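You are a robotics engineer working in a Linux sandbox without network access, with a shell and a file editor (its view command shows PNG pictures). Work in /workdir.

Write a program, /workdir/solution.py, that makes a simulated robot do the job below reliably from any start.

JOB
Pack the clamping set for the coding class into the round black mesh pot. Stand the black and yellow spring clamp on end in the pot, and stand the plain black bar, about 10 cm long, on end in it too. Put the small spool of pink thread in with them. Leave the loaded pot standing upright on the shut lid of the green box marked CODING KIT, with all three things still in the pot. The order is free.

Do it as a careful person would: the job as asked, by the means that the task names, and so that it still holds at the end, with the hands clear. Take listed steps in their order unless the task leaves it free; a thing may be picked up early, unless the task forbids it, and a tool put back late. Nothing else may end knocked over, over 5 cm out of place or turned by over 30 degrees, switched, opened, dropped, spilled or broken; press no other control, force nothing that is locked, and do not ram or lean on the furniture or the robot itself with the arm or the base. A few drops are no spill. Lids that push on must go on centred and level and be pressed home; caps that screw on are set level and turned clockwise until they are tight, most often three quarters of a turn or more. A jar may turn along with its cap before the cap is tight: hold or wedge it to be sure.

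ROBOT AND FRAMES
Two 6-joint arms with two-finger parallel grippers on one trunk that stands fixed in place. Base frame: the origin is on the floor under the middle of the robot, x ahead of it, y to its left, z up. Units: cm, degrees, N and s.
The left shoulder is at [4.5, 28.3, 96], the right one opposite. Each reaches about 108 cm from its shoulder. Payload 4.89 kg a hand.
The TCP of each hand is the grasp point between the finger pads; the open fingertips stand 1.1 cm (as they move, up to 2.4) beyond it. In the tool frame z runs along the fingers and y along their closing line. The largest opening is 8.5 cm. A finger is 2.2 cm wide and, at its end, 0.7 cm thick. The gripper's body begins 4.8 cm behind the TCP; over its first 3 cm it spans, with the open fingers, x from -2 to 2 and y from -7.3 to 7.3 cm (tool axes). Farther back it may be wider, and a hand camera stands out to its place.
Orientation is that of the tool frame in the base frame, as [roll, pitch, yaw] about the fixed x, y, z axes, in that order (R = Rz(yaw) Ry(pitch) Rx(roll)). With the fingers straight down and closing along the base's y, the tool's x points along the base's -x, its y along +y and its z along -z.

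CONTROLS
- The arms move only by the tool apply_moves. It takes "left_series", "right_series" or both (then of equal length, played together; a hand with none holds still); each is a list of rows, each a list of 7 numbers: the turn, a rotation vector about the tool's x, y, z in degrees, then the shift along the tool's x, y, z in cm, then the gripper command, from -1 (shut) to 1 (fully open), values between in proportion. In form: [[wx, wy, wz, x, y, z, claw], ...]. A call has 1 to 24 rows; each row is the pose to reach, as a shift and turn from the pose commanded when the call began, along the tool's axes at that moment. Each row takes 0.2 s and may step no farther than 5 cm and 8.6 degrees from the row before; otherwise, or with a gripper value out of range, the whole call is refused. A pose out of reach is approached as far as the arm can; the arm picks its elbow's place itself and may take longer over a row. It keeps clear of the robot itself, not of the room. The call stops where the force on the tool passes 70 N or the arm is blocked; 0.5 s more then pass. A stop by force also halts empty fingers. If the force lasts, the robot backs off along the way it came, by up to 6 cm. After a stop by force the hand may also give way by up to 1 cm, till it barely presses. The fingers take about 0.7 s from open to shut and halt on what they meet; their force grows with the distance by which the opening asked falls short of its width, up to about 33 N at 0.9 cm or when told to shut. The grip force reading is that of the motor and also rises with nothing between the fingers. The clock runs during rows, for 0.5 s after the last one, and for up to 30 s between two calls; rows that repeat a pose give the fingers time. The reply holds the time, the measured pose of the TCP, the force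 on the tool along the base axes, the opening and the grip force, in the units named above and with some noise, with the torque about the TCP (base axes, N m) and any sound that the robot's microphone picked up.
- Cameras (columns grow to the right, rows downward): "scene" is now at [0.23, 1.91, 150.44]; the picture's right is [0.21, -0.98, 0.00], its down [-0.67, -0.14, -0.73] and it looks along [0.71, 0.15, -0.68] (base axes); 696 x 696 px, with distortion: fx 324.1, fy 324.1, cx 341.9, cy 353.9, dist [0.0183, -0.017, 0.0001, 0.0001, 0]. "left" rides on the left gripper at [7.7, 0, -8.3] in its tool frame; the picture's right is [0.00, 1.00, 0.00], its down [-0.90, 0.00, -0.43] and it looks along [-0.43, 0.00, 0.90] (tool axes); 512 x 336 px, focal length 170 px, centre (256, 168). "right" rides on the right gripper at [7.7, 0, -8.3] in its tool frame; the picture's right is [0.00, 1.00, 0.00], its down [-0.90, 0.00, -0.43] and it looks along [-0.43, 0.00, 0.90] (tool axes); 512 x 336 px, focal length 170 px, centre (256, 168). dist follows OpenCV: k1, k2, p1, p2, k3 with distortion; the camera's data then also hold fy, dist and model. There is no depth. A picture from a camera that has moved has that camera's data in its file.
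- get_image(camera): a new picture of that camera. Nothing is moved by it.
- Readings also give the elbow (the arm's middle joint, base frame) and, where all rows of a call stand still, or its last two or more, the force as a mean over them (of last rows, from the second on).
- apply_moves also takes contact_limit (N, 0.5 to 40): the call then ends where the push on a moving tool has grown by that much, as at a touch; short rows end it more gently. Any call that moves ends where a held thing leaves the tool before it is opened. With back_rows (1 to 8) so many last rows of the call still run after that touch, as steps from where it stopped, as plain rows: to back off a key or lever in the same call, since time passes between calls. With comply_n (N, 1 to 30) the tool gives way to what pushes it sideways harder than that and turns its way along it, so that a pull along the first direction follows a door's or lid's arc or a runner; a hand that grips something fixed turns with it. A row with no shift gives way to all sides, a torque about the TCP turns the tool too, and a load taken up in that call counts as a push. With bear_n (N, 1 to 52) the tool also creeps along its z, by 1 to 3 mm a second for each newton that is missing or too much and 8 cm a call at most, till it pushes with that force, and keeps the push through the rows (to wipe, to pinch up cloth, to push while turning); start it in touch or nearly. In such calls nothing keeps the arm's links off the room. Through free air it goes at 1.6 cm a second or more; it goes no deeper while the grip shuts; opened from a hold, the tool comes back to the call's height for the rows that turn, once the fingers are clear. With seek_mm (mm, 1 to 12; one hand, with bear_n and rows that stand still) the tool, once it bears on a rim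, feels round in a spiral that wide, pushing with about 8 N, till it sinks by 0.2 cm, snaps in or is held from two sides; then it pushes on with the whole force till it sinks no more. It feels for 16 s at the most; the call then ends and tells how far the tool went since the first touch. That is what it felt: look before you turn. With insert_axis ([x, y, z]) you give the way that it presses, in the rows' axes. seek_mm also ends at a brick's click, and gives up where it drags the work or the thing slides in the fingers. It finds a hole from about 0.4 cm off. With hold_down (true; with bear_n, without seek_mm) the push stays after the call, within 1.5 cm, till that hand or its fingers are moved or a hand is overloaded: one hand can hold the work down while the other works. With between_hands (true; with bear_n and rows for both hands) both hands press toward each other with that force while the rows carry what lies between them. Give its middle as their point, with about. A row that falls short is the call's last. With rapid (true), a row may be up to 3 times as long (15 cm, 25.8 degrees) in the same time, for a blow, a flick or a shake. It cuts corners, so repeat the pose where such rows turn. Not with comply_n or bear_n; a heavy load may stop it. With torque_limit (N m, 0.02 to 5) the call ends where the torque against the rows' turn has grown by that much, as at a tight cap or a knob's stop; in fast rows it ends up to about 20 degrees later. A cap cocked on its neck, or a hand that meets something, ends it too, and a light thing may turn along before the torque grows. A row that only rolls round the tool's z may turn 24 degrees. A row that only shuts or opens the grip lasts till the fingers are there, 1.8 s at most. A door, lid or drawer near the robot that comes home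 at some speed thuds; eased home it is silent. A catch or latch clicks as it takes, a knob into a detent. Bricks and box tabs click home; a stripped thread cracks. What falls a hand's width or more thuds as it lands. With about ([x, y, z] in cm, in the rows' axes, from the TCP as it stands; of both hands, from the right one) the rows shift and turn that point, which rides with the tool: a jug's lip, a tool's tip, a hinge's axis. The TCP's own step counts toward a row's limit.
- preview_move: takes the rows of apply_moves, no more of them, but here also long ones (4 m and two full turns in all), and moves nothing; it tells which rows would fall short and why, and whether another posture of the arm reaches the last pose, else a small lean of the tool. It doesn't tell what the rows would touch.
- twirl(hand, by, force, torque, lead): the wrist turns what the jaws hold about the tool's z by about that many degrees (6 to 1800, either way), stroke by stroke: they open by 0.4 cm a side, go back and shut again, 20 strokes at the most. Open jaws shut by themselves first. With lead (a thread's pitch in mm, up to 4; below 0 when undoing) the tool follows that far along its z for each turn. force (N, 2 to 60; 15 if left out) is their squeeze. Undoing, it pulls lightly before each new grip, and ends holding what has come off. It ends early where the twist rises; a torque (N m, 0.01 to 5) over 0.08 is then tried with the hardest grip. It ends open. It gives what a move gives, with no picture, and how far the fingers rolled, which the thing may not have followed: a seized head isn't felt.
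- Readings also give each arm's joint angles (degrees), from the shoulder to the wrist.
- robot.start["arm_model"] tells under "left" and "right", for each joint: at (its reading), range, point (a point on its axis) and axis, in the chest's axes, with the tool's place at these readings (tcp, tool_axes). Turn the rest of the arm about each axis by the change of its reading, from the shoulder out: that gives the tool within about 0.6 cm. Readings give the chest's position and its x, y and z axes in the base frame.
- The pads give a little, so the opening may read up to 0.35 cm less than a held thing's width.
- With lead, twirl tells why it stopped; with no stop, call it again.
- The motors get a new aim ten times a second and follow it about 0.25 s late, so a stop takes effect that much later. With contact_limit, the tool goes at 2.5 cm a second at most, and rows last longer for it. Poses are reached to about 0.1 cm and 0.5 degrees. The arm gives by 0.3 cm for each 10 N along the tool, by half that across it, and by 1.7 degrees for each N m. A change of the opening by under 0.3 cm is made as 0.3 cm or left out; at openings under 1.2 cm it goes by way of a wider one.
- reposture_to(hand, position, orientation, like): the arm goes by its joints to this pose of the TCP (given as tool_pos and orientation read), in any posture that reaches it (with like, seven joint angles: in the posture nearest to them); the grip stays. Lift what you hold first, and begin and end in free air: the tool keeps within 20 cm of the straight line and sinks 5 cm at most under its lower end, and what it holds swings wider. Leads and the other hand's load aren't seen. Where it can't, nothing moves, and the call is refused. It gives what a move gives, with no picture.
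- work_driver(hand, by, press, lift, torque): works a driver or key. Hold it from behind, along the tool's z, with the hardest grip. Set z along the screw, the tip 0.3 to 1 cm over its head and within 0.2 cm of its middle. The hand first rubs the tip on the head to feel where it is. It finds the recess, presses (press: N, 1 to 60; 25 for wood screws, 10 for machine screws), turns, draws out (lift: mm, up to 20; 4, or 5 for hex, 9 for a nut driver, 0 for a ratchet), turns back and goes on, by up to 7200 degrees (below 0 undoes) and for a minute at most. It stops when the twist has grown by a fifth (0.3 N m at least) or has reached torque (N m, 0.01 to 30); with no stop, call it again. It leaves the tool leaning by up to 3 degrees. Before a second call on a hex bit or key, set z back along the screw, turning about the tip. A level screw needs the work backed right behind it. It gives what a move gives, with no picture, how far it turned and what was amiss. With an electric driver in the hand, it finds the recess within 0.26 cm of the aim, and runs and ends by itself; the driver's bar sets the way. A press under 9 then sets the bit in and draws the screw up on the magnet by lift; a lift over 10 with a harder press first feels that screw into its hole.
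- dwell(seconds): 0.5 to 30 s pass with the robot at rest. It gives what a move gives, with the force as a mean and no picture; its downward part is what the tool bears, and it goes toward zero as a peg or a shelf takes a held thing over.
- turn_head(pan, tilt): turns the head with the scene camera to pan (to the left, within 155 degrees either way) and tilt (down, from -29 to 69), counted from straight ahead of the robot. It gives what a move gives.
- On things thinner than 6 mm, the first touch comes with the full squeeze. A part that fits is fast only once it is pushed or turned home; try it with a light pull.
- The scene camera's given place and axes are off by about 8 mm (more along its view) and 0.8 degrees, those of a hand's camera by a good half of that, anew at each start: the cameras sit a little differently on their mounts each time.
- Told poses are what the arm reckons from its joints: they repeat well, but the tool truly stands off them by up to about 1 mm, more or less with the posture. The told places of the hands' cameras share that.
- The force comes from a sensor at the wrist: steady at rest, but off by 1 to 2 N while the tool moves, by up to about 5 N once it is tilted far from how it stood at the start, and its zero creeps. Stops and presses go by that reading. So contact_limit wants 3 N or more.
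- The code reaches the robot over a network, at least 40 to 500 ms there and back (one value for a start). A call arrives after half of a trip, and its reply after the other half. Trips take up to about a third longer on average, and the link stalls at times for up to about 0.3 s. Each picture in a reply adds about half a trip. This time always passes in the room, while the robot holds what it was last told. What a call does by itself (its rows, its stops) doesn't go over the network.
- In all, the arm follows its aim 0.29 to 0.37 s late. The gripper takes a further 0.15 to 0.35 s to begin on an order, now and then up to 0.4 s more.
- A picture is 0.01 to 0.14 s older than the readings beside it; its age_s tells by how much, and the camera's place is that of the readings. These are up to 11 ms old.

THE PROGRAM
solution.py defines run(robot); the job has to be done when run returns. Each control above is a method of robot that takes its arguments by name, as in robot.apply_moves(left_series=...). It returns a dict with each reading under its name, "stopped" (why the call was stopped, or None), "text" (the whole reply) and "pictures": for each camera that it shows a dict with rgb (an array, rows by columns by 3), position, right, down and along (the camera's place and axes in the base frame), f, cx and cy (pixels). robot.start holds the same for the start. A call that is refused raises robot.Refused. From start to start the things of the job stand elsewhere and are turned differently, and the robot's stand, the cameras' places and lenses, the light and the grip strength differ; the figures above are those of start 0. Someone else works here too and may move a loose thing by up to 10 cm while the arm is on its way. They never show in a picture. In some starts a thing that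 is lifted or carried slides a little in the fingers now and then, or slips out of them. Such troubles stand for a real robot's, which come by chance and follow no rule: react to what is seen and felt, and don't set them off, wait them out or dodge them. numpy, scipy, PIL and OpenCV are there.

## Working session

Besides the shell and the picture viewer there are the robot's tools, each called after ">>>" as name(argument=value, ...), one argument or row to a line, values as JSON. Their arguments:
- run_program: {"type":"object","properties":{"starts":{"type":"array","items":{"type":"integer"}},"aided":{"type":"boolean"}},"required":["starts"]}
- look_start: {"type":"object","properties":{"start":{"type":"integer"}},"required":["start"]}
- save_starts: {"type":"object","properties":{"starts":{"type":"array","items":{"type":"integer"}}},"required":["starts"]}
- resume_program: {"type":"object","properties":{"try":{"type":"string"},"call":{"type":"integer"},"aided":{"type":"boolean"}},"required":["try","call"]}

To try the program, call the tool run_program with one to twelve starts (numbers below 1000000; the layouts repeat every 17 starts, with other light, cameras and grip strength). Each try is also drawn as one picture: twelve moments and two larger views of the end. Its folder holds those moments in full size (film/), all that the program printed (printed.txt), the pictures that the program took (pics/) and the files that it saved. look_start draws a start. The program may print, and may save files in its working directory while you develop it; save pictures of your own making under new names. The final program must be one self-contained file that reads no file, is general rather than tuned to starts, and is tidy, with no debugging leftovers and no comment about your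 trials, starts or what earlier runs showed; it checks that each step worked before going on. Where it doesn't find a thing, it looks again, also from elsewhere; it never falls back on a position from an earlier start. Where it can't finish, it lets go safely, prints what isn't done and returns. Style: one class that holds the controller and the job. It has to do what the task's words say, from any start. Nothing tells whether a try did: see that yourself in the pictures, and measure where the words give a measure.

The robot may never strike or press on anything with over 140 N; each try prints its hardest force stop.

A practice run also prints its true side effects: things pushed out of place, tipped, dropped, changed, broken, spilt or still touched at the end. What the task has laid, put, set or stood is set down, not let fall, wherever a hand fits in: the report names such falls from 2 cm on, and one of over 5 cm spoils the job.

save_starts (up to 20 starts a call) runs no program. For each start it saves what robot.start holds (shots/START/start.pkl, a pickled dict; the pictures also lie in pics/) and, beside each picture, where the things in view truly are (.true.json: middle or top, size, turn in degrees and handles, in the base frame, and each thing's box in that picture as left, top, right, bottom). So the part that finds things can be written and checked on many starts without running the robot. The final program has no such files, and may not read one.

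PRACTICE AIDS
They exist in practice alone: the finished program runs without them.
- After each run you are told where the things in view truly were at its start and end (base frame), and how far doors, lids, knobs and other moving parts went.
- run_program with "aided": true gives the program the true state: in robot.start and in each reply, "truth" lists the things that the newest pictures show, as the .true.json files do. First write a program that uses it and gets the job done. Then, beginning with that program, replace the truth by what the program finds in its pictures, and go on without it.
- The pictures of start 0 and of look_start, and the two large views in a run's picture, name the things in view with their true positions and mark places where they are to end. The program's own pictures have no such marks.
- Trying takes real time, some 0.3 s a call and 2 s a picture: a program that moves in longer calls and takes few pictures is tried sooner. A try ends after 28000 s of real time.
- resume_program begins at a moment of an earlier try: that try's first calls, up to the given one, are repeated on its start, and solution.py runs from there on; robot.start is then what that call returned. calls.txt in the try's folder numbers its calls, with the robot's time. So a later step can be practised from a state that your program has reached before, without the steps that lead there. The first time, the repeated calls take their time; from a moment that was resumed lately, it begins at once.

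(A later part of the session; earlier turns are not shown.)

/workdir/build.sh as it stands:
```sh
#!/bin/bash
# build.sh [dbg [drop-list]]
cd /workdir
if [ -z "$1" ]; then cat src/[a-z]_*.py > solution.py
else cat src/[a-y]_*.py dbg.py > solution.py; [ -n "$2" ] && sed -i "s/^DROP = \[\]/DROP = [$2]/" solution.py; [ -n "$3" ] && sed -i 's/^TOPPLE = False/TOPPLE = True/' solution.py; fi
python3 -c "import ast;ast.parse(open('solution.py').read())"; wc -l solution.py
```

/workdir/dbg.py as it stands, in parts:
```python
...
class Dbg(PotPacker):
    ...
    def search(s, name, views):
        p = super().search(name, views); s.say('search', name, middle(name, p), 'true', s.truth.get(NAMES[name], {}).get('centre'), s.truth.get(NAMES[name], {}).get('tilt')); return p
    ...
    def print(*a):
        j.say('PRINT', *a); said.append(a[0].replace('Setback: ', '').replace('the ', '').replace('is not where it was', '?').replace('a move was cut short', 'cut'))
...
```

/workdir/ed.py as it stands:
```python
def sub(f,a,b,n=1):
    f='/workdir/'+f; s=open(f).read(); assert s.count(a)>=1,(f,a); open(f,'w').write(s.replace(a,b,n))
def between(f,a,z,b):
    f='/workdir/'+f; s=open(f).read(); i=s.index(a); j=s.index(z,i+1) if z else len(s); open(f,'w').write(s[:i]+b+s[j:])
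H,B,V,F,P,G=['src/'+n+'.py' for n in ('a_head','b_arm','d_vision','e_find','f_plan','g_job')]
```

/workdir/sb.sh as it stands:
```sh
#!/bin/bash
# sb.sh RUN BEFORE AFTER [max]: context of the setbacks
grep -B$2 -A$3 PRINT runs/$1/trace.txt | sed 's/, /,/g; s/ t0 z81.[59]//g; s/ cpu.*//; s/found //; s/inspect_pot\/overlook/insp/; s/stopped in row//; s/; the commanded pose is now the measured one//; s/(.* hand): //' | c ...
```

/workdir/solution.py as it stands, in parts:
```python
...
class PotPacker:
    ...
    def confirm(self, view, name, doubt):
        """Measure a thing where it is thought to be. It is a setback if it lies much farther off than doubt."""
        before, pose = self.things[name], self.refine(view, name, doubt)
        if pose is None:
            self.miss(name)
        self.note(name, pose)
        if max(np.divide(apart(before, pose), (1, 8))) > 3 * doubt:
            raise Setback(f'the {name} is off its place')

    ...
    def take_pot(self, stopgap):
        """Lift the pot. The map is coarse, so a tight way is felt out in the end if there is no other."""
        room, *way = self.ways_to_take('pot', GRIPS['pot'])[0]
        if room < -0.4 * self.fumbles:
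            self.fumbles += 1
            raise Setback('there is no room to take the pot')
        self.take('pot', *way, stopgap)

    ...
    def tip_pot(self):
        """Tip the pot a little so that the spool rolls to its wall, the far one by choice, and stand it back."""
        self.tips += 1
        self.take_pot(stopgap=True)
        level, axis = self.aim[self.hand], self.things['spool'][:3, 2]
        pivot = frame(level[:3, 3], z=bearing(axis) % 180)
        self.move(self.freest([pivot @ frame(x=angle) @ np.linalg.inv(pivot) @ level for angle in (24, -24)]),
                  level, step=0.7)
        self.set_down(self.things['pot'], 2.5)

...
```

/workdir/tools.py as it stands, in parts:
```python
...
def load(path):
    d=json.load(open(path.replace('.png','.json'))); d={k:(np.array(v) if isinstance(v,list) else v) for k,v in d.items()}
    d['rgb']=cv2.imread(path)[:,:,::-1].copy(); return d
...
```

```bash
cd /workdir && python3 - <<'E'
from ed import *
sub(F,"(1, 8))) > 3 * doubt:","(1, 8))) > 1 + 2 * doubt:")
sub(G,"""        self.tips += 1
        self.take_pot(stopgap=True)
""","""        self.take_pot(stopgap=True)
        self.tips += 1
""")
E
./build.sh dbg; grep -n "^TOPPLE" solution.py
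```

```text
1437 solution.py
1357:TOPPLE = False
```

>>> run_program(
  starts=[70,71,72,73,74,75,76,77,78,79,80,81],
  aided=true,
)

```text
start 70: the program ran to its end; ended at 1324 s after 835 calls; force stops 0; side effects: pen pot was dropped, not set down; pen pot was let fall 8 cm into its place; picture: runs/033_start70/film.png
truly, at the start (base frame, cm): thread spool middle [72.5, 15.7, 83.6], turned 120.0 degrees; pen pot middle [66.8, 3.2, 86.4], turned -1.0 degrees; spring clamp middle [62.8, 49.6, 82.7], turned -129.0 degrees; black spacer bar middle [65.7, -8.3, 82.4], turned 15.0 degrees; kit box middle [97.0, 6.3, 103.4], turned -91.0 degrees
truly, at the end (base frame, cm): thread spool middle [60.7, 6.3, 83.3], turned 33.0 degrees; pen pot middle [59.3, 5.5, 86.4], turned -2.0 degrees; spring clamp middle [62.8, 49.6, 82.7], turned -129.0 degrees; black spacer bar middle [80.7, -7.0, 82.4], turned 13.0 degrees; kit box middle [97.0, 6.3, 103.4], turned -91.0 degrees; lamp pouch middle [50.6, -50.2, 82.3], turned -48.0 degrees
truly, parts that move: science class set lid turns from 0 (shut) to 130 (open) degrees: -0 at the start, -0 to -0 on the way, -0 at the end; coding kit lid turns from 0 (shut) to 130 (open) degrees: -0 at the start, -0 to -0 on the way, -0 at the end; spray bottle trigger turns from 0 (shut) to 20 (open) degrees: -0 at the start, -0 to -0 on the way, -0 at the end; first circuits lid turns from 0 (shut) to 130 (open) degrees: -0 at the start, -0 to -0 on the way, -0 at the end; motors kit lid turns from 0 (shut) to 130 (open) degrees: -0 at the start, -0 to -0 on the way, -0 at the end; middle window handle turns from 0 (shut) to 110 (open) degrees: -0 at the start, -0 to -0 on the way, -0 at the end
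bar ?. cut.x2 bar ?. there is no way for pot. pot is off its place. tipx1 bar ?.x20 Not done: bar is not in pot; clamp is not in pot; pot does not stand on lid.

start 71: the program ran to its end; ended at 1019 s after 677 calls; force stops 0; side effects: foam strip on the floor; picture: runs/033_start71/film.png
truly, at the start (base frame, cm): thread spool middle [58.3, -13.4, 83.6], turned 70.0 degrees; pen pot middle [53.8, -6.2, 86.4], turned 177.0 degrees; spring clamp middle [57.2, 17.7, 82.7], turned -102.0 degrees; black spacer bar middle [53.9, -21.1, 82.4], turned -106.0 degrees; kit box middle [92.0, 1.3, 103.4], turned -91.0 degrees
truly, at the end (base frame, cm): thread spool middle [55.1, -7.7, 84.0], turned -69.0 degrees; pen pot middle [53.7, -6.3, 86.4], turned 177.0 degrees; spring clamp middle [57.2, 17.7, 82.7], turned -102.0 degrees; black spacer bar middle [24.3, -27.5, 0.8], turned -140.0 degrees; kit box middle [92.0, 1.3, 103.4], turned -91.0 degrees; lamp pouch middle [45.6, -55.2, 82.3], turned -48.0 degrees; light sensor pouch middle [49.9, -47.0, 82.2], turned -119.0 degrees
truly, parts that move: spray bottle trigger turns from 0 (shut) to 20 (open) degrees: -0 at the start, -0 to -0 on the way, -0 at the end; science class set lid turns from 0 (shut) to 130 (open) degrees: -0 at the start, -0 to -0 on the way, -0 at the end; first circuits lid turns from 0 (shut) to 130 (open) degrees: -0 at the start, -0 to -0 on the way, -0 at the end; coding kit lid turns from 0 (shut) to 130 (open) degrees: -0 at the start, -0 to -0 on the way, -0 at the end; motors kit lid turns from 0 (shut) to 130 (open) degrees: -0 at the start, -0 to -0 on the way, -0 at the end
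cut.x2 bar ?.x24 Not done: bar is not in pot; clamp is not in pot; pot does not stand on lid.

start 72: the program ran to its end; ended at 323 s after 174 calls; force stops 0; side effects: none; picture: runs/033_start72/film.png
truly, at the start (base frame, cm): thread spool middle [64.4, -8.7, 83.6], turned -145.0 degrees; pen pot middle [54.2, 17.1, 86.4], turned -94.0 degrees; spring clamp middle [58.3, 65.2, 82.7], turned 57.0 degrees; black spacer bar middle [69.4, 13.6, 82.4], turned -119.0 degrees; kit box middle [92.0, 11.3, 103.4], turned -91.0 degrees
truly, at the end (base frame, cm): thread spool middle [92.6, 9.1, 109.2], turned 171.0 degrees; pen pot middle [90.8, 10.5, 111.6], turned -94.0 degrees; spring clamp middle [91.2, 8.3, 114.6], turned -173.0 degrees; black spacer bar middle [92.5, 12.0, 112.1], turned -44.0 degrees; kit box middle [92.0, 11.3, 103.4], turned -91.0 degrees; lamp pouch middle [45.6, -45.2, 82.3], turned -48.0 degrees; fan pouch middle [52.0, -57.1, 83.6], turned -60.0 degrees
truly, parts that move: spray bottle trigger turns from 0 (shut) to 20 (open) degrees: -0 at the start, -0 to -0 on the way, -0 at the end; science class set lid turns from 0 (shut) to 130 (open) degrees: -0 at the start, -0 to -0 on the way, -0 at the end; coding kit lid turns from 0 (shut) to 130 (open) degrees: -0 at the start, -0 to -0 on the way, -0 at the end; first circuits lid turns from 0 (shut) to 130 (open) degrees: -0 at the start, -0 to -0 on the way, -0 at the end; motors kit lid turns from 0 (shut) to 130 (open) degrees: -0 at the start, -0 to -0 on the way, -0 at the end; middle window handle turns from 0 (shut) to 110 (open) degrees: -0 at the start, -0 to -0 on the way, -0 at the end
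Done.

start 73: the program ran to its end; ended at 364 s after 203 calls; force stops 0; side effects: none; picture: runs/033_start73/film.png
truly, at the start (base frame, cm): thread spool middle [52.3, -24.3, 83.6], turned -132.0 degrees; pen pot middle [49.6, 10.8, 86.4], turned -119.0 degrees; spring clamp middle [63.5, 28.3, 82.7], turned 160.0 degrees; black spacer bar middle [64.8, -0.6, 82.4], turned -170.0 degrees; kit box middle [92.0, 6.3, 103.4], turned -91.0 degrees
truly, at the end (base frame, cm): thread spool middle [92.2, 3.4, 109.2], turned -161.0 degrees; pen pot middle [90.6, 4.8, 111.6], turned -116.0 degrees; spring clamp middle [90.8, 2.6, 114.6], turned -178.0 degrees; black spacer bar middle [92.4, 6.0, 112.1], turned 126.0 degrees; kit box middle [92.0, 6.3, 103.4], turned -91.0 degrees; lamp pouch middle [45.6, -50.2, 82.3], turned -48.0 degrees
truly, parts that move: spray bottle trigger turns from 0 (shut) to 20 (open) degrees: -0 at the start, -0 to -0 on the way, -0 at the end; science class set lid turns from 0 (shut) to 130 (open) degrees: -0 at the start, -0 to -0 on the way, -0 at the end; coding kit lid turns from 0 (shut) to 130 (open) degrees: -0 at the start, -0 to -0 on the way, -0 at the end; first circuits lid turns from 0 (shut) to 130 (open) degrees: -0 at the start, -0 to -0 on the way, -0 at the end; motors kit lid turns from 0 (shut) to 130 (open) degrees: -0 at the start, -0 to -0 on the way, -0 at the end; middle window handle turns from 0 (shut) to 110 (open) degrees: -0 at the start, -0 to -0 on the way, -0 at the end
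bar ?. Done.

start 74: the program ran to its end; ended at 317 s after 150 calls; force stops 0; side effects: none; picture: runs/033_start74/film.png
truly, at the start (base frame, cm): thread spool middle [58.1, 10.4, 83.6], turned -81.0 degrees; pen pot middle [72.0, 5.5, 86.4], turned 160.0 degrees; spring clamp middle [72.5, 28.3, 82.7], turned -168.0 degrees; black spacer bar middle [55.0, -26.3, 82.4], turned 2.0 degrees; kit box middle [97.0, 6.3, 103.4], turned -91.0 degrees
truly, at the end (base frame, cm): thread spool middle [96.9, 7.2, 109.2], turned -33.0 degrees; pen pot middle [95.5, 5.7, 111.6], turned 164.0 degrees; spring clamp middle [94.4, 3.5, 114.7], turned 173.0 degrees; black spacer bar middle [97.6, 4.3, 112.1], turned -123.0 degrees; kit box middle [97.0, 6.3, 103.4], turned -91.0 degrees; lamp pouch middle [50.6, -50.2, 82.3], turned -48.0 degrees
truly, parts that move: science class set lid turns from 0 (shut) to 130 (open) degrees: -0 at the start, -0 to -0 on the way, -0 at the end; spray bottle trigger turns from 0 (shut) to 20 (open) degrees: -0 at the start, -0 to -0 on the way, -0 at the end; coding kit lid turns from 0 (shut) to 130 (open) degrees: -0 at the start, -0 to -0 on the way, -0 at the end; motors kit lid turns from 0 (shut) to 130 (open) degrees: -0 at the start, -0 to -0 on the way, -0 at the end; first circuits lid turns from 0 (shut) to 130 (open) degrees: -0 at the start, -0 to -0 on the way, -0 at the end; middle window handle turns from 0 (shut) to 110 (open) degrees: -0 at the start, -0 to -0 on the way, -0 at the end
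Done.

start 75: the program ran to its end; ended at 389 s after 202 calls; force stops 0; side effects: none; picture: runs/033_start75/film.png
truly, at the start (base frame, cm): thread spool middle [51.0, 12.4, 83.6], turned -101.0 degrees; pen pot middle [63.4, 12.1, 86.4], turned -82.0 degrees; spring clamp middle [71.6, 28.0, 82.7], turned 72.0 degrees; black spacer bar middle [54.8, 3.3, 82.4], turned 7.0 degrees; kit box middle [92.0, 6.3, 103.4], turned -91.0 degrees
truly, at the end (base frame, cm): thread spool middle [92.0, 4.3, 109.2], turned -109.0 degrees; pen pot middle [90.5, 5.8, 111.6], turned -84.0 degrees; spring clamp middle [89.2, 3.6, 114.7], turned 175.0 degrees; black spacer bar middle [92.2, 6.9, 112.1], turned 125.0 degrees; kit box middle [92.0, 6.3, 103.4], turned -91.0 degrees; lamp pouch middle [45.6, -50.2, 82.3], turned -48.0 degrees
truly, parts that move: spray bottle trigger turns from 0 (shut) to 20 (open) degrees: -0 at the start, -0 to -0 on the way, -0 at the end; science class set lid turns from 0 (shut) to 130 (open) degrees: -0 at the start, -0 to -0 on the way, -0 at the end; coding kit lid turns from 0 (shut) to 130 (open) degrees: -0 at the start, -0 to -0 on the way, -0 at the end; motors kit lid turns from 0 (shut) to 130 (open) degrees: -0 at the start, -0 to -0 on the way, -0 at the end; first circuits lid turns from 0 (shut) to 130 (open) degrees: -0 at the start, -0 to -0 on the way, -0 at the end; middle window handle turns from 0 (shut) to 110 (open) degrees: -0 at the start, -0 to -0 on the way, -0 at the end
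spool ?. Done.

start 76: the program ran to its end; ended at 282 s after 152 calls; force stops 0; side effects: none; picture: runs/033_start76/film.png
truly, at the start (base frame, cm): thread spool middle [56.1, -16.9, 83.6], turned -66.0 degrees; pen pot middle [65.4, 16.1, 86.4], turned 111.0 degrees; spring clamp middle [60.9, 39.9, 82.7], turned -21.0 degrees; black spacer bar middle [64.3, -9.7, 82.4], turned -164.0 degrees; kit box middle [92.0, 11.3, 103.4], turned -91.0 degrees
truly, at the end (base frame, cm): thread spool middle [92.3, 9.4, 109.2], turned -51.0 degrees; pen pot middle [90.7, 10.8, 111.6], turned 113.0 degrees; spring clamp middle [90.9, 8.6, 114.6], turned -180.0 degrees; black spacer bar middle [92.4, 12.0, 112.1], turned 126.0 degrees; kit box middle [92.0, 11.3, 103.4], turned -91.0 degrees; lamp pouch middle [45.6, -45.2, 82.3], turned -48.0 degrees; fan pouch middle [52.0, -57.1, 83.6], turned -60.0 degrees
truly, parts that move: spray bottle trigger turns from 0 (shut) to 20 (open) degrees: -0 at the start, -0 to -0 on the way, -0 at the end; science class set lid turns from 0 (shut) to 130 (open) degrees: -0 at the start, -0 to -0 on the way, -0 at the end; coding kit lid turns from 0 (shut) to 130 (open) degrees: -0 at the start, -0 to -0 on the way, -0 at the end; motors kit lid turns from 0 (shut) to 130 (open) degrees: -0 at the start, -0 to -0 on the way, -0 at the end; first circuits lid turns from 0 (shut) to 130 (open) degrees: -0 at the start, -0 to -0 on the way, -0 at the end; middle window handle turns from 0 (shut) to 110 (open) degrees: -0 at the start, -0 to -0 on the way, -0 at the end
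Done.

start 77: the program ran to its end; ended at 391 s after 204 calls; force stops 0; side effects: none; picture: runs/033_start77/film.png
truly, at the start (base frame, cm): thread spool middle [47.5, -24.5, 83.6], turned -24.0 degrees; pen pot middle [50.0, 7.7, 86.4], turned -157.0 degrees; spring clamp middle [48.7, 40.7, 82.7], turned 42.0 degrees; black spacer bar middle [60.5, -5.2, 82.4], turned 132.0 degrees; kit box middle [87.0, 11.3, 103.4], turned -91.0 degrees
truly, at the end (base frame, cm): thread spool middle [85.4, 8.7, 109.2], turned -119.0 degrees; pen pot middle [85.5, 10.8, 111.6], turned 155.0 degrees; spring clamp middle [84.0, 9.3, 114.6], turned 133.0 degrees; black spacer bar middle [87.5, 10.3, 112.1], turned -106.0 degrees; kit box middle [87.0, 11.3, 103.4], turned -91.0 degrees; lamp pouch middle [40.6, -45.2, 82.3], turned -48.0 degrees; fan pouch middle [47.0, -57.1, 83.6], turned -60.0 degrees; beeper pouch middle [46.6, -49.8, 82.2], turned -30.0 degrees; dial pouch middle [47.0, -59.1, 82.2], turned -52.0 degrees; light sensor pouch middle [44.9, -37.0, 82.2], turned -119.0 degrees
truly, parts that move: spray bottle trigger turns from 0 (shut) to 20 (open) degrees: -0 at the start, -0 to -0 on the way, -0 at the end; science class set lid turns from 0 (shut) to 130 (open) degrees: -0 at the start, -0 to -0 on the way, -0 at the end; coding kit lid turns from 0 (shut) to 130 (open) degrees: -0 at the start, -0 to -0 on the way, -0 at the end; first circuits lid turns from 0 (shut) to 130 (open) degrees: -0 at the start, -0 to -0 on the way, -0 at the end; motors kit lid turns from 0 (shut) to 130 (open) degrees: -0 at the start, -0 to -0 on the way, -0 at the end; middle window handle turns from 0 (shut) to 110 (open) degrees: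 -0 at the start, -0 to -0 on the way, -0 at the end
bar ?. Done.

start 78: the program ran to its end; ended at 325 s after 181 calls; force stops 0; side effects: none; picture: runs/033_start78/film.png
truly, at the start (base frame, cm): thread spool middle [65.3, -6.2, 83.6], turned 98.0 degrees; pen pot middle [61.2, 14.9, 86.4], turned -138.0 degrees; spring clamp middle [70.8, 42.7, 82.7], turned -82.0 degrees; black spacer bar middle [53.2, -21.4, 82.4], turned 29.0 degrees; kit box middle [97.0, 11.3, 103.4], turned -91.0 degrees
truly, at the end (base frame, cm): thread spool middle [95.7, 8.7, 109.2], turned 27.0 degrees; pen pot middle [95.1, 10.8, 111.6], turned -168.0 degrees; spring clamp middle [94.1, 8.9, 114.6], turned 150.0 degrees; black spacer bar middle [97.1, 10.9, 112.2], turned -86.0 degrees; kit box middle [97.0, 11.3, 103.4], turned -91.0 degrees
truly, parts that move: spray bottle trigger turns from 0 (shut) to 20 (open) degrees: -0 at the start, -0 to -0 on the way, -0 at the end; science class set lid turns from 0 (shut) to 130 (open) degrees: -0 at the start, -0 to -0 on the way, -0 at the end; coding kit lid turns from 0 (shut) to 130 (open) degrees: -0 at the start, -0 to -0 on the way, -0 at the end; first circuits lid turns from 0 (shut) to 130 (open) degrees: -0 at the start, -0 to -0 on the way, -0 at the end; motors kit lid turns from 0 (shut) to 130 (open) degrees: -0 at the start, -0 to -0 on the way, -0 at the end; middle window handle turns from 0 (shut) to 110 (open) degrees: -0 at the start, -0 to -0 on the way, -0 at the end
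spool ?. Done.

start 79: the program ran to its end; ended at 336 s after 178 calls; force stops 0; side effects: none; picture: runs/033_start79/film.png
truly, at the start (base frame, cm): thread spool middle [46.9, -17.0, 83.6], turned 158.0 degrees; pen pot middle [59.3, 2.7, 86.4], turned 99.0 degrees; spring clamp middle [59.1, 25.6, 82.7], turned 166.0 degrees; black spacer bar middle [69.3, -18.6, 82.4], turned 104.0 degrees; kit box middle [92.0, 6.3, 103.4], turned -91.0 degrees
truly, at the end (base frame, cm): thread spool middle [92.2, 4.5, 109.2], turned 110.0 degrees; pen pot middle [90.4, 5.8, 111.6], turned 99.0 degrees; spring clamp middle [91.0, 3.6, 114.6], turned -169.0 degrees; black spacer bar middle [92.1, 7.1, 112.1], turned 136.0 degrees; kit box middle [92.0, 6.3, 103.4], turned -91.0 degrees; lamp pouch middle [45.6, -50.2, 82.3], turned -48.0 degrees
truly, parts that move: spray bottle trigger turns from 0 (shut) to 20 (open) degrees: -0 at the start, -0 to -0 on the way, -0 at the end; science class set lid turns from 0 (shut) to 130 (open) degrees: -0 at the start, -0 to -0 on the way, -0 at the end; coding kit lid turns from 0 (shut) to 130 (open) degrees: -0 at the start, -0 to -0 on the way, -0 at the end; first circuits lid turns from 0 (shut) to 130 (open) degrees: -0 at the start, -0 to -0 on the way, -0 at the end; motors kit lid turns from 0 (shut) to 130 (open) degrees: -0 at the start, -0 to -0 on the way, -0 at the end; middle window handle turns from 0 (shut) to 110 (open) degrees: -0 at the start, -0 to -0 on the way, -0 at the end
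Done.

start 80: the program ran to its end; ended at 536 s after 268 calls; force stops 0; side effects: none; picture: runs/033_start80/film.png
truly, at the start (base frame, cm): thread spool middle [72.9, -2.1, 83.6], turned 133.0 degrees; pen pot middle [58.0, -6.3, 86.4], turned 145.0 degrees; spring clamp middle [58.6, 14.6, 82.7], turned 39.0 degrees; black spacer bar middle [77.4, -18.2, 82.4], turned -158.0 degrees; kit box middle [97.0, 1.3, 103.4], turned -91.0 degrees
truly, at the end (base frame, cm): thread spool middle [97.0, -0.8, 109.2], turned 102.0 degrees; pen pot middle [95.3, 0.5, 111.6], turned 137.0 degrees; spring clamp middle [95.8, -1.7, 114.7], turned -168.0 degrees; black spacer bar middle [97.2, 2.2, 112.1], turned -45.0 degrees; kit box middle [97.1, 1.7, 103.4], turned -92.0 degrees; lamp pouch middle [50.6, -55.2, 82.3], turned -48.0 degrees
truly, parts that move: science class set lid turns from 0 (shut) to 130 (open) degrees: -0 at the start, -0 to -0 on the way, -0 at the end; first circuits lid turns from 0 (shut) to 130 (open) degrees: -0 at the start, -0 to -0 on the way, -0 at the end; coding kit lid turns from 0 (shut) to 130 (open) degrees: -0 at the start, -0 to -0 on the way, -0 at the end; motors kit lid turns from 0 (shut) to 130 (open) degrees: -0 at the start, -0 to -0 on the way, -0 at the end; spray bottle trigger turns from 0 (shut) to 20 (open) degrees: -0 at the start, -0 to -0 on the way, -0 at the end; middle window handle turns from 0 (shut) to 110 (open) degrees: -0 at the start, -0 to -0 on the way, -0 at the end
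jaws did not close on bar.x2 bar ?. jaws did not close on bar. cut. jaws did not close on pot. Done.

start 81: the program ran to its end; ended at 329 s after 184 calls; force stops 0; side effects: none; picture: runs/033_start81/film.png
truly, at the start (base frame, cm): thread spool middle [49.7, 6.9, 83.6], turned -152.0 degrees; pen pot middle [69.7, 5.1, 86.4], turned 6.0 degrees; spring clamp middle [57.7, 24.9, 82.7], turned -121.0 degrees; black spacer bar middle [68.5, -20.1, 82.4], turned 55.0 degrees; kit box middle [92.0, 6.3, 103.4], turned -91.0 degrees
truly, at the end (base frame, cm): thread spool middle [92.4, 5.9, 109.2], turned -122.0 degrees; pen pot middle [90.4, 5.1, 111.6], turned -6.0 degrees; spring clamp middle [89.7, 3.1, 114.7], turned 158.0 degrees; black spacer bar middle [91.7, 3.3, 112.1], turned -142.0 degrees; kit box middle [92.0, 6.3, 103.4], turned -91.0 degrees; lamp pouch middle [45.6, -50.2, 82.3], turned -48.0 degrees
truly, parts that move: spray bottle trigger turns from 0 (shut) to 20 (open) degrees: -0 at the start, -0 to -0 on the way, -0 at the end; science class set lid turns from 0 (shut) to 130 (open) degrees: -0 at the start, -0 to -0 on the way, -0 at the end; coding kit lid turns from 0 (shut) to 130 (open) degrees: -0 at the start, -0 to -0 on the way, -0 at the end; motors kit lid turns from 0 (shut) to 130 (open) degrees: -0 at the start, -0 to -0 on the way, -0 at the end; first circuits lid turns from 0 (shut) to 130 (open) degrees: -0 at the start, -0 to -0 on the way, -0 at the end; middle window handle turns from 0 (shut) to 110 (open) degrees: -0 at the start, -0 to -0 on the way, -0 at the end
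bar ?. Done.
```

```bash
cd /workdir && cat > cs2.sh <<'E'
#!/bin/bash
# cs2.sh RUN FROM N : compact trace without routine fits and without the truth of spool/pot
sed -n "/$2/,\$p" runs/$1/trace.txt | grep -v "fit spool\|fit pot 0.*m 0.[2-5].*\] $" | sed 's/, /,/g; s/ t0 z81.[59]//g; s/ cpu.*//; s/found //; s/inspect_pot\/overlook/insp/; s/stopped in row//; s/; the commanded pose is now the measured one//; s/(.* hand): //; s/Setback: //; s/  */ /g; s/spool:[^a-z]*\(t[0-9]* z[0-9.]* \)\?//' | sed "${4:-s/xx//}" | cut -c1-150 | head -$3
E
chmod +x cs2.sh; ./cs2.sh 033_start70 "plan bar" 62; echo ======; ./cs2.sh 033_start71 "plan bar" 26
```

```text
 100.4 plan bar right tilt 54.0 slot 37.0
 113.8 PIC 24 take pot:[66.7,3.1,86.4]
 113.8 fit bar 0/1 [1.0,0.73] m 0.5 moved [0.45,2.97] err [0.0,-0.27,0.0] 
 116.2 PIC 25 take pot:[66.7,3.1,86.4]
 116.2 fit bar 0/1 [0.0,0.0] m -0.0 moved [0.22,0.14] err [7.79,-2.16,0.0] NONE
 116.2 PRINT the bar is not where it was.
 125.8 PIC 26 insp pot:[66.7,3.1,86.4]
 149.3 search bar [57.5,-7.0,82.4] true [57.7,-6.5,82.4] 0
 153.8 PIC 36 seek/overlook pot:[66.7,3.1,86.4]
 153.8 fit bar 0/1 [1.0,0.6] m 0.48 moved [0.63,0.93] err [0.03,0.03,0.0] 
 153.8 plan bar right tilt 54.0 slot 37.0
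 159.7 PIC 37 take pot:[66.7,3.1,86.4]
 159.7 fit bar 0/1 [1.0,0.7] m 0.51 moved [0.25,0.39] err [-0.02,-0.23,0.0] 
 162.2 PIC 38 take pot:[66.7,3.1,86.4]
 162.2 fit bar 0/1 [0.99,0.78] m 0.5 moved [0.05,0.26] err [0.05,-0.23,0.0] 
 168.5 grip 1.61 20.2
 172.6 PIC 39 take pot:[66.7,3.1,86.4] bar:[57.7,-6.5,96.4] t0 z95.5
 174.1 fit bar 0/16 [0.9,0.78] m 0.57 moved [0.0,0.0] err [0.05,-0.23,0.0] 
 180.5 STOP right 15 the held thing left the tool short [0.04,-0.91,-0.35] F [-0.1,0.3,0.3] op 0.0 z 105.15 heard: thud
 180.5 PRINT a move was cut short.
 185.4 PIC 40 insp pot:[66.7,3.1,86.4]
 209.2 search bar [76.0,12.5,82.4] true [76.2,12.6,82.3] 90
 213.6 PIC 50 seek/overlook pot:[66.7,3.1,86.4]
 213.6 fit bar 0/1 [0.93,0.33] m 0.3 moved [0.79,7.75] err [0.21,-0.17,0.1] 
 213.6 plan bar right tilt 46.0 slot 37.0
 221.2 PIC 51 take pot:[66.7,3.1,86.4]
 221.2 fit bar 0/1 [0.95,0.6] m 0.32 moved [0.11,0.26] err [0.1,-0.15,0.1] 
 223.7 PIC 52 take pot:[66.7,3.1,86.4]
 223.7 fit bar 0/1 [0.87,0.18] m 0.24 moved [0.13,0.8] err [0.04,-0.17,0.1] 
 229.8 grip 1.8 19.9
 233.9 PIC 53 take pot:[66.7,3.1,86.4] bar:[76.2,12.5,96.3] t90 z95.5
 235.4 fit bar 0/16 [0.4,0.43] m 0.15 moved [0.0,0.0] err [0.04,-0.07,0.1] NONE
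 245.5 STOP right 5 the held thing left the tool short [0.05,-0.05,0.02] F [0.1,0.2,0.4] op 0.0 z 105.52 heard: thud
 245.5 PRINT a move was cut short.
 250.4 PIC 54 insp pot:[66.7,3.1,86.4]
 273.6 search bar [80.5,-7.0,82.4] true [80.7,-7.0,82.4] 180
 278.5 PIC 64 seek/overlook pot:[66.7,3.1,86.4]
 278.5 fit bar 0/1 [0.66,0.5] m 0.31 moved [0.5,1.67] err [0.15,-0.03,0.0] 
 278.5 PRINT the bar is not where it was.
 282.1 PIC 65 insp pot:[66.7,3.1,86.4]
 305.5 search bar [80.5,-7.5,82.4] true [80.7,-7.0,82.4] 180
 309.9 PIC 75 seek/overlook pot:[66.7,3.1,86.4]
 309.9 fit bar 0/1 [0.68,0.62] m 0.29 moved [0.74,2.04] err [0.08,0.05,0.0] 
 309.9 plan bar None
 312.9 PIC 76 make_room/overlook pot:[66.7,3.1,86.4]
 312.9 fit bar 0/1 [0.68,0.5] m 0.35 moved [0.1,0.11] err [0.13,-0.05,0.0] 
 324.9 PIC 77 make_room/take pot:[66.7,3.1,86.4]
 327.9 PIC 78 make_room/take pot:[66.7,3.1,86.4]
 336.4 grip 7.96 19.5
 340.6 PIC 79 make_room/take pot:[66.7,2.8,100.3] t1 z95.4
 349.3 PIC 80 put_aside pot:[62.0,5.0,100.3] t1 z95.4
 357.9 STOP left touch short [-0.15,-0.21,2.68] F [-0.2,0.7,-0.4] op 7.83 z 89.38
 368.5 PIC 81 insp pot:[62.0,5.0,86.4]
 368.5 plan bar None
 374.5 PIC 82 make_room/overlook pot:[62.0,5.0,86.4]
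 374.5 fit bar 0/1 [0.67,0.56] m 0.3 moved [0.07,0.24] err [0.1,-0.08,0.0] 
 379.4 PIC 83 make_room/take pot:[62.0,5.0,86.4]
 382.4 PIC 84 make_room/take pot:[62.0,5.0,86.4]
 390.9 grip 7.83 20.3
 395.0 PIC 85 make_room/take pot:[62.0,5.0,100.4] t0 z95.5
 403.7 PIC 86 put_aside pot:[62.1,5.1,100.4] t1 z95.4
 412.1 STOP left touch short [0.03,-0.05,2.64] F [0.0,0.6,0.1] op 7.72 z 89.34
======
 111.0 plan bar right tilt 46.0 slot 47.0
 122.2 PIC 24 take pot:[53.7,-6.3,86.4]
 122.2 fit bar 0/1 [1.0,0.73] m 0.51 moved [0.19,1.98] err [0.15,0.1,0.0] 
 124.5 PIC 25 take pot:[53.7,-6.3,86.4]
 124.5 fit bar 0/1 [1.0,0.76] m 0.54 moved [0.16,0.09] err [-0.0,0.09,0.0] 
 130.4 grip 1.6 19.8
 133.3 STOP right 6 the held thing left the tool short [0.02,-0.03,-6.94] F [0.4,1.0,0.3] op 0.0 z 91.3
 133.3 PRINT a move was cut short.
 144.7 PIC 26 insp pot:[53.7,-6.3,86.4]
 167.6 search bar [54.0,-21.5,82.4] true [54.2,-21.2,82.4] 0
 172.6 PIC 36 seek/overlook pot:[53.7,-6.3,86.4]
 172.6 fit bar 0/1 [1.0,0.67] m 0.46 moved [0.45,1.82] err [-0.19,-0.01,0.0] 
 172.6 plan bar right tilt 46.0 slot 47.0
 180.0 PIC 37 take pot:[53.7,-6.3,86.4]
 180.0 fit bar 0/1 [1.0,0.73] m 0.51 moved [0.34,0.11] err [0.12,0.12,0.0] 
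 182.6 PIC 38 take pot:[53.7,-6.3,86.4]
 182.6 fit bar 0/1 [1.0,0.76] m 0.53 moved [0.09,0.01] err [0.03,0.12,0.0] 
 188.8 grip 1.6 19.7
 193.1 STOP right 10 the held thing left the tool short [-0.03,0.05,0.05] F [-0.1,0.8,1.0] op 0.0 z 98.29
 193.1 PRINT a move was cut short.
 203.6 PIC 39 insp pot:[53.7,-6.3,86.4]
 226.6 search bar [53.5,-6.5,82.4] true [24.3,-27.5,0.8] 90
 230.9 PIC 49 seek/overlook pot:[53.7,-6.3,86.4]
 230.9 fit bar 0/1 [0.4,0.4] m 0.09 moved [1.08,10.02] err [30.41,21.56,81.6] NONE
 230.9 PRINT the bar is not where it was.
 234.4 PIC 50 insp pot:[53.7,-6.3,86.4]
```

```bash
cd /workdir && ./cs2.sh 033_start70 "PIC 86" 200 | grep -v "fit bar.*m 0.[23].*\] $\|make_room.take\|grip 7" | head -40; for f in runs/02[4-9]*/trace.txt runs/03*/trace.txt; do n=$(grep -c "left the tool" $f); g=$(grep -m1 "  grip" $f | awk '{print $4}'); echo -n "$(echo $f | sed 's/runs.0//; s/start//; s/.trace.txt//'):$n($g) "; done
```

```text
 403.7 PIC 86 put_aside pot:[62.1,5.1,100.4] t1 z95.4
 412.1 STOP left touch short [0.03,-0.05,2.64] F [0.0,0.6,0.1] op 7.72 z 89.34
 422.6 PIC 87 insp pot:[62.0,5.1,86.4]
 422.6 plan bar None
 428.7 PIC 88 make_room/overlook pot:[62.0,5.1,86.4]
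 457.7 PIC 92 put_aside pot:[61.9,4.9,99.7] t5 z94.4
 465.2 STOP left touch short [0.01,-0.02,3.74] F [0.4,0.7,-1.1] op 7.72 z 90.44
 476.0 PIC 93 insp pot:[61.8,4.7,86.4]
 476.0 plan bar None
 481.9 PIC 94 make_room/overlook pot:[61.8,4.7,86.4]
 511.0 PIC 98 put_aside pot:[62.0,5.0,100.4] t0 z95.5
 519.0 STOP left touch short [-0.03,-0.03,3.1] F [0.9,-0.5,-1.1] op 7.72 z 89.8
 529.9 PIC 99 insp pot:[61.9,4.9,86.4]
 529.9 plan bar None
 535.6 PIC 100 make_room/overlook pot:[61.9,4.9,86.4]
 564.5 PIC 104 put_aside pot:[61.9,5.0,100.0] t3 z94.8
 572.7 STOP left touch short [-0.01,0.0,3.09] F [0.3,0.5,-0.3] op 7.72 z 89.79
 583.1 PIC 105 insp pot:[61.9,4.8,86.4]
 583.1 plan bar None
 589.0 PIC 106 make_room/overlook pot:[61.9,4.8,86.4]
 617.8 STOP left 20 the held thing left the tool short [0.04,0.01,0.07] F [0.2,0.6,-0.7] op 3.37 z 103.27 heard: thud
 617.8 PRINT there is no way for the pot.
 626.1 PIC 110 insp pot:[59.2,5.5,86.4]
 626.1 fit pot 6/12 [0.0,0.69,0.33] m 0.14 moved [0.03,0.28] err [-1.22,-2.45,-0.9] NONE
 626.1 PRINT the pot is off its place.
 633.9 PIC 111 insp pot:[59.2,5.5,86.4]
 633.9 fit pot 0/13 [0.35,0.11,0.39] m 0.09 moved [0.2,6.72] err [-0.14,0.43,-0.9] NONE
 633.9 PRINT tip
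 643.9 PIC 112 tip_pot/tip_pot/take_pot/take pot:[59.2,5.5,86.4]
 646.7 PIC 113 tip_pot/tip_pot/take_pot/take pot:[59.2,5.5,86.4]
 659.5 PIC 114 tip_pot/tip_pot/take_pot/take pot:[59.3,5.5,100.3] t0 z95.4
 674.1 STOP left touch short [-0.01,0.02,2.53] F [2.4,1.4,2.3] op 7.96 z 89.23
 682.1 PIC 115 insp pot:[59.3,5.5,86.4]
 682.1 plan bar None
 687.0 PIC 116 make_room/overlook pot:[59.3,5.5,86.4]
 687.0 PRINT the bar is not where it was.
 691.5 PIC 117 insp pot:[59.3,5.5,86.4]
 712.9 search bar [80.5,-7.5,82.4] true [80.7,-7.0,82.4] 180
 717.2 PIC 127 seek/overlook pot:[59.3,5.5,86.4]
 717.2 plan bar None
24_46:2(41.1) 24_47:1(40.9) 24_48:0(22.3) 24_49:0(37.5) 24_50:2(29.0) 24_51:0(44.0) 24_52:0(30.9) 24_53:0(43.2) 24_54:0(41.8) 24_55:0(32.7) 24_56:0(42.0) 24_57:0(34.0) 25_48:0(21.7) 25_51:1(44.4) 25_52:1(25.0) 25_53:3(42.3) 25_54:0(41.9) 25_56:0(41.6) 26_51:1(43.5) 26_52:1(30.4) 26_56:0() 27_58:0(26.7) 27_59:0(32.6) 27_60:1(30.6) 27_61:2(27.5) 27_62:0(22.6) 27_63:0(26.3) 27_64:0(42.7) 27_65:0(38.5) 27_66:2(16.7) 27_67:0(35.6) 27_68:0(26.3) 27_69:0(23.9) 28_63:0(26.4) 29_59:1(32.9) 30_47:1(40.5) 30_60:0(31.3) 30_61:1(27.7) 30_62:0(23.1) 30_63:0(25.4) 30_64:2(42.5) 30_65:0(37.8) 31_61:1(27.9) 31_64:1(42.6) 32_47:4(40.1) 32_61:0(27.9) 32_62:0(22.6) 32_63:0(25.9) 32_66:0(21.2) 32_67:0(36.2) 32_68:0(25.4) 32_69:0(24.3) 33_70:3(19.7) 33_71:2(19.3) 33_72:0(37.7) 33_73:0(22.9) 33_74:0(23.6) 33_75:0(29.6) 33_76:0(26.6) 33_77:0(26.1) 33_78:0(40.5) 33_79:0(41.5) 33_80:0(19.8) 33_81:0(23.8) 
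```

```bash
cd /workdir && python3 vf.py 2 x1.25 033_start70 64 75
```

```text
(no output)
```

View /workdir/v/a.png

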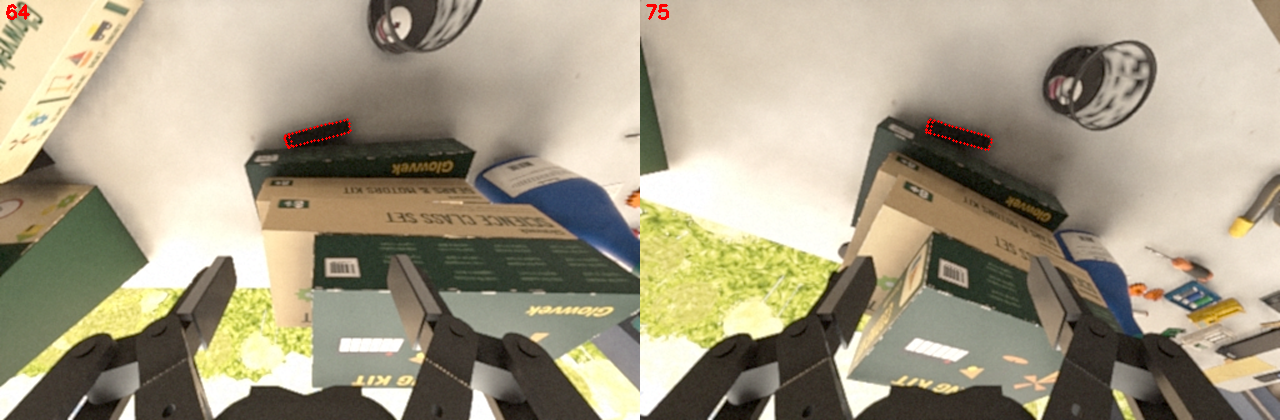

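```bash
cd /workdir && ls runs/033_start70; python3 - <<'E'
import glob,re
for f in sorted(glob.glob('runs/02[4-9]*/trace.txt')+glob.glob('runs/03*/trace.txt')):
    L=open(f).read().split('\n'); out=[]
    for i,l in enumerate(L):
        if 'left the tool' in l:
            g=[k for k in L[:i] if '  grip' in k][-1].split(); w=float(g[2]); n={1:'b/c',2:'spool',7:'pot'}.get(int(w),'?')
            if n=='b/c': n='clamp' if w<1.55 else 'bar'
            out.append(f"{n}+{float(l.split()[0])-float(g[0]):.0f}s z{float(re.search(r' z ([0-9.]+)',l).group(1))-81.5:.0f}")
    if out: print(f[6:-10].replace('start',''),', '.join(out),'|',L[-2][13:25])
E
./cs2.sh 033_start80 "plan bar" 60 | grep -v "fit bar.*m 0.[3-7].*\] $" | sed 's/ pot:\[58.0,-6.3,86.4\]//' | cut -c1-125 | head -24;  ./sb.sh 033_start80 4 0 60 | tail -5 | cut -c1-150
```

```text
calls.txt
film
film.png
log.pkl
pics
printed.txt
solution.py
trace.txt
24_46 spool+3s z15, spool+3s z13 | Done.
24_47 spool+23s z8 | Done.
24_50 bar+21s z24, bar+12s z22 | Done.
25_51 spool+18s z9 | Not done: th
25_52 ?+19s z12 | Not done: th
25_53 bar+4s z17, bar+3s z12, bar+12s z25 | Done.
26_51 ?+18s z12 | Done.
26_52 ?+19s z12 | Done.
27_60 spool+21s z9 | Done.
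27_61 spool+16s z9, clamp+3s z11 | Done.
27_66 clamp+3s z11, clamp+3s z11 | Done.
29_59 bar+4s z17 | Done.
30_47 spool+9s z22 | Not done: th
30_61 clamp+2s z9 | Done.
30_64 clamp+4s z14, pot+3s z19 | Done.
31_61 spool+3s z15 | Not done: th
31_64 spool+8s z18 | Done.
32_47 spool+4s z16, spool+13s z14, spool+4s z12, bar+3s z9 | Done.
33_70 bar+12s z24, bar+16s z24, pot+12s z22 | Not done: th
33_71 bar+3s z10, bar+4s z17 | Not done: th
 108.1 plan bar right tilt 46.0 slot 37.0
 117.3 PIC 24 take pot:[57.9,-6.4,86.4]
 119.8 PIC 25 take pot:[57.9,-6.4,86.4]
 123.7 STOP right touch short [0.34,-0.86,1.07] F [1.3,0.5,-1.4] op 4.0 z 85.31
 126.4 PRINT the jaws did not close on the bar.
 134.5 PIC 26 insp pot:[57.9,-6.4,86.4]
 134.5 plan bar right tilt 46.0 slot 47.0
 142.7 PIC 27 take pot:[57.9,-6.4,86.4]
 145.2 PIC 28 take pot:[57.9,-6.4,86.4]
 149.3 STOP right touch short [0.27,-0.85,0.85] F [1.2,1.5,-2.0] op 4.03 z 85.09
 152.0 PRINT the jaws did not close on the bar.
 159.8 PIC 29 insp pot:[57.9,-6.4,86.4]
 159.8 plan bar right tilt 46.0 slot 47.0
 168.1 PIC 30 take pot:[57.9,-6.4,86.4]
 170.6 PIC 31 take pot:[57.9,-6.4,86.4]
 175.0 STOP right touch short [0.3,-0.66,0.74] F [0.6,1.7,-2.4] op 4.03 z 84.98
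 177.6 PRINT the bar is not where it was.
 186.5 PIC 32 insp pot:[57.9,-6.4,86.4]
 209.5 search bar [76.5,-18.0,82.4] true [77.4,-18.2,82.4] 0
 214.6 PIC 42 seek/overlook pot:[57.9,-6.4,86.4]
 214.6 plan bar right tilt 46.0 slot 37.0
 220.4 PIC 43 take pot:[57.9,-6.4,86.4]
 222.8 PIC 44 take pot:[57.9,-6.4,86.4]
 227.2 STOP right touch short [0.17,-0.46,0.46] F [0.3,1.9,-2.0] op 4.0 z 84.7
 519.7   STOP right touch short [-0.02,0.19,2.2] F [-2.1,-0.4,2.6] op 7.76 z 114.4
 526.0 PIC 73 check_shelved spool:[97.0,-0.8,109.2] t0 z107.1 pot:[95.3,0.5,111.6] t0 z106.7 bar:[97.2,2.2,112.1] t90 z107.1 clamp:[95.8,-1.7,114.7] t
 526.0   glimpse 0.19 0.15
 526.0   fit clamp 0/7 [0.84,0.75] m 0.49 moved [0.84,16.19] err [-0.88,-0.06,0.16] 
 535.5 PRINT Done.
```

```bash
cd /workdir && python3 - <<'E'
import pickle,numpy as np
for r in ('033_start80','032_start63'):
    D=pickle.load(open(f'runs/{r}/log.pkl','rb')); h=(D['room']<=0).sum(2)
    print(r,'y from -30 to -8')
    for x in range(88,77,-1): print(x,''.join(f'{v:3d}' if v else '  .' for v in h[x-10,40:63]))
T={}
for e in D['log']:
    for n,t in e['truth'].items(): T[n,t['centre'][2]]=t
for k,t in T.items():
    if 'lid' in k[0] or 'kit' in k[0]: print(k[0],t['centre'],t['size'],t['yaw'])
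print([t for k,t in T.items() if 'bar' in k[0]][0])
E
grep -c . runs/033_start80/trace.txt; grep "did not close" -B1 runs/02[4-9]*/trace.txt runs/03*/trace.txt | grep -v "^--\|PRINT" | sed 's/runs.0//; s/.trace.txt-//; s/, /,/g' | cut -c1-110
```

```text
033_start80 y from -30 to -8
88   .  .  .  .  .  .  .  .  .  . 13 17 19 19 25 25 25 26 26 26 26 26 26
87   .  .  .  .  .  .  .  .  .  . 13 17 19 19 21 25 25 26 26 26 26 26 26
86   .  .  .  .  .  .  .  .  .  . 13 15 19 19 19 20 25 26 26 26 26 26 26
85   .  .  .  .  .  .  .  .  .  .  7  9 18 19 19 20 21 23 25 25 25 26 26
84   .  .  .  .  .  .  .  .  .  .  7  7  7 19 19 19 21 21 21 22 22 24 24
83   .  .  .  .  .  .  .  .  .  .  .  .  .  6  9  9  9 21 21 21 16 16 16
82   .  .  .  .  .  .  .  .  .  .  .  .  .  .  .  .  7  8  8  8  8  8  9
81   .  .  .  .  .  .  .  .  .  .  .  .  .  .  .  .  .  7  7  7  7  6  6
80   .  .  .  .  .  .  .  .  .  .  .  .  .  .  .  .  .  .  .  .  .  .  .
79   .  .  .  .  .  .  .  .  .  .  .  .  .  .  .  .  .  .  .  .  .  .  .
78   .  .  .  .  .  .  .  .  .  .  .  .  .  .  .  .  .  .  .  .  .  .  .
032_start63 y from -30 to -8
88   .  .  .  .  .  .  .  .  .  9 17 18 23 23 20 25 25 26 26 26 26 26 26
87   .  .  .  .  .  .  .  .  .  9 11 17 19 20 20 25 25 26 27 27 26 26 26
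86   .  .  .  .  .  .  .  .  .  7 11 15 18 20 20 21 24 26 27 27 26 26 26
85   .  .  .  .  .  .  .  .  .  7  7 14 18 20 20 20 23 26 26 26 26 26 26
84   .  .  .  .  .  .  .  .  .  7  7  7  8 16 16 20 20 21 21 21 22 23 23
83   .  .  .  .  .  .  .  .  .  .  .  .  .  8  9  9  9 19 20 20 21 22 22
82   .  .  .  .  .  .  .  .  .  .  .  .  .  .  6  6  .  .  .  8  8  8  9
81   .  .  .  .  .  .  .  .  .  .  .  .  .  .  .  .  .  .  .  .  6  6  6
80   .  .  .  .  .  .  .  .  .  .  .  .  .  .  .  .  .  .  .  .  6  6  6
79   .  .  .  .  .  .  .  .  .  .  .  .  .  .  .  .  .  .  .  .  .  .  .
78   .  .  .  .  .  .  .  .  .  .  .  .  .  .  .  .  .  .  .  .  .  .  .
kit box [97.0, 1.3, 103.4] [27.2, 22.6, 6.1] -91.0
kit box [96.0, -4.8, 90.8] [29.3, 20.5, 6.1] -90.0
162
24_start55  69.2   grip 0.0 32.7
25_start52  79.6   grip 0.0 25.0
25_start54 705.1   STOP right  short [-1.61,1.06,0.98] F [-1.5,0.0,-0.3] op 8.51 z 90.18
27_start66  61.8   grip 0.0 16.7
30_start62 750.7   grip 7.28 22.3
30_start62 776.6   STOP left  short [-4.61,-4.02,3.84] F [-0.5,-0.8,0.9] op 8.47 z 93.04
30_start63 117.4   STOP right touch short [0.23,-0.62,0.73] F [0.3,1.7,2.6] op 3.99 z 84.97
33_start80 123.7   STOP right touch short [0.34,-0.86,1.07] F [1.3,0.5,-1.4] op 4.0 z 85.31
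33_start80 149.3   STOP right touch short [0.27,-0.85,0.85] F [1.2,1.5,-2.0] op 4.03 z 85.09
33_start80 227.2   STOP right touch short [0.17,-0.46,0.46] F [0.3,1.9,-2.0] op 4.0 z 84.7
33_start80 473.3   STOP right  short [-3.86,3.27,3.28] F [-2.6,-0.8,3.5] op 8.51 z 92.48Traceback (most recent call last):
  File "<stdin>", line 10, in <module>
KeyError: 'size'
```

```bash
cd /workdir && grep -n -B7 "473.3" runs/033_start80/trace.txt | cut -c1-140 | sed 's/spool:.*pot/pot/'; awk '$0 ~ /4(6[5-9]|7[0-9])\.[0-9]/' runs/033_start80/calls.txt | cut -c1-260 | head -8; head -3 runs/033_start80/calls.txt | cut -c1-200
```

```text
138- 458.9   fit spool 1/12 found [0.0, 0.55, 0.64] m 0.15 moved [1.27, 0.7] err [-0.63, 2.29, -0.7] NONE
139- 458.9   fit spool 1/10 found [0.0, 0.44, 0.83] m 0.17 moved [0.61, 0.0] err [0.19, 2.38, 0.05] 
140- 458.9   fit clamp 0/7 found [0.73, 0.96] m 0.67 moved [0.46, 1.75] err [0.3, -0.07, -0.33] 
141- 466.1 PIC 67 shelve/take_pot/take pot:[61.9, -4.6, 86.4] t0 z81.5 bar:[64.1, -5.8, 86.9] t90 z81.9 cl
142- 466.1   fit pot 0/2 found [0.53, 0.74, 0.89] m 0.43 moved [0.13, 0.0] err [-0.21, -0.11, 0.0] 
143- 469.3 PIC 68 shelve/take_pot/take pot:[61.9, -4.6, 86.4] t0 z81.5 bar:[64.1, -5.8, 86.9] t90 z81.9 cl
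144- 469.3   fit pot 0/2 found [0.23, 0.7, 0.84] m 0.31 moved [0.07, 0.0] err [-0.16, -0.06, 0.0] 
145: 473.3   STOP right  short [-3.86, 3.27, 3.28] F [-2.6, -0.8, 3.5] op 8.51 z 92.48
233 466.1 s apply_moves
234 466.4 s get_image
235 469.3 s apply_moves
236 469.5 s get_image
237 471.5 s apply_moves
238 473.3 s apply_moves
239 474.3 s apply_moves
240 475.5 s apply_moves
1 3.1 s apply_moves
2 4.1 s apply_moves
3 6.6 s apply_moves
```

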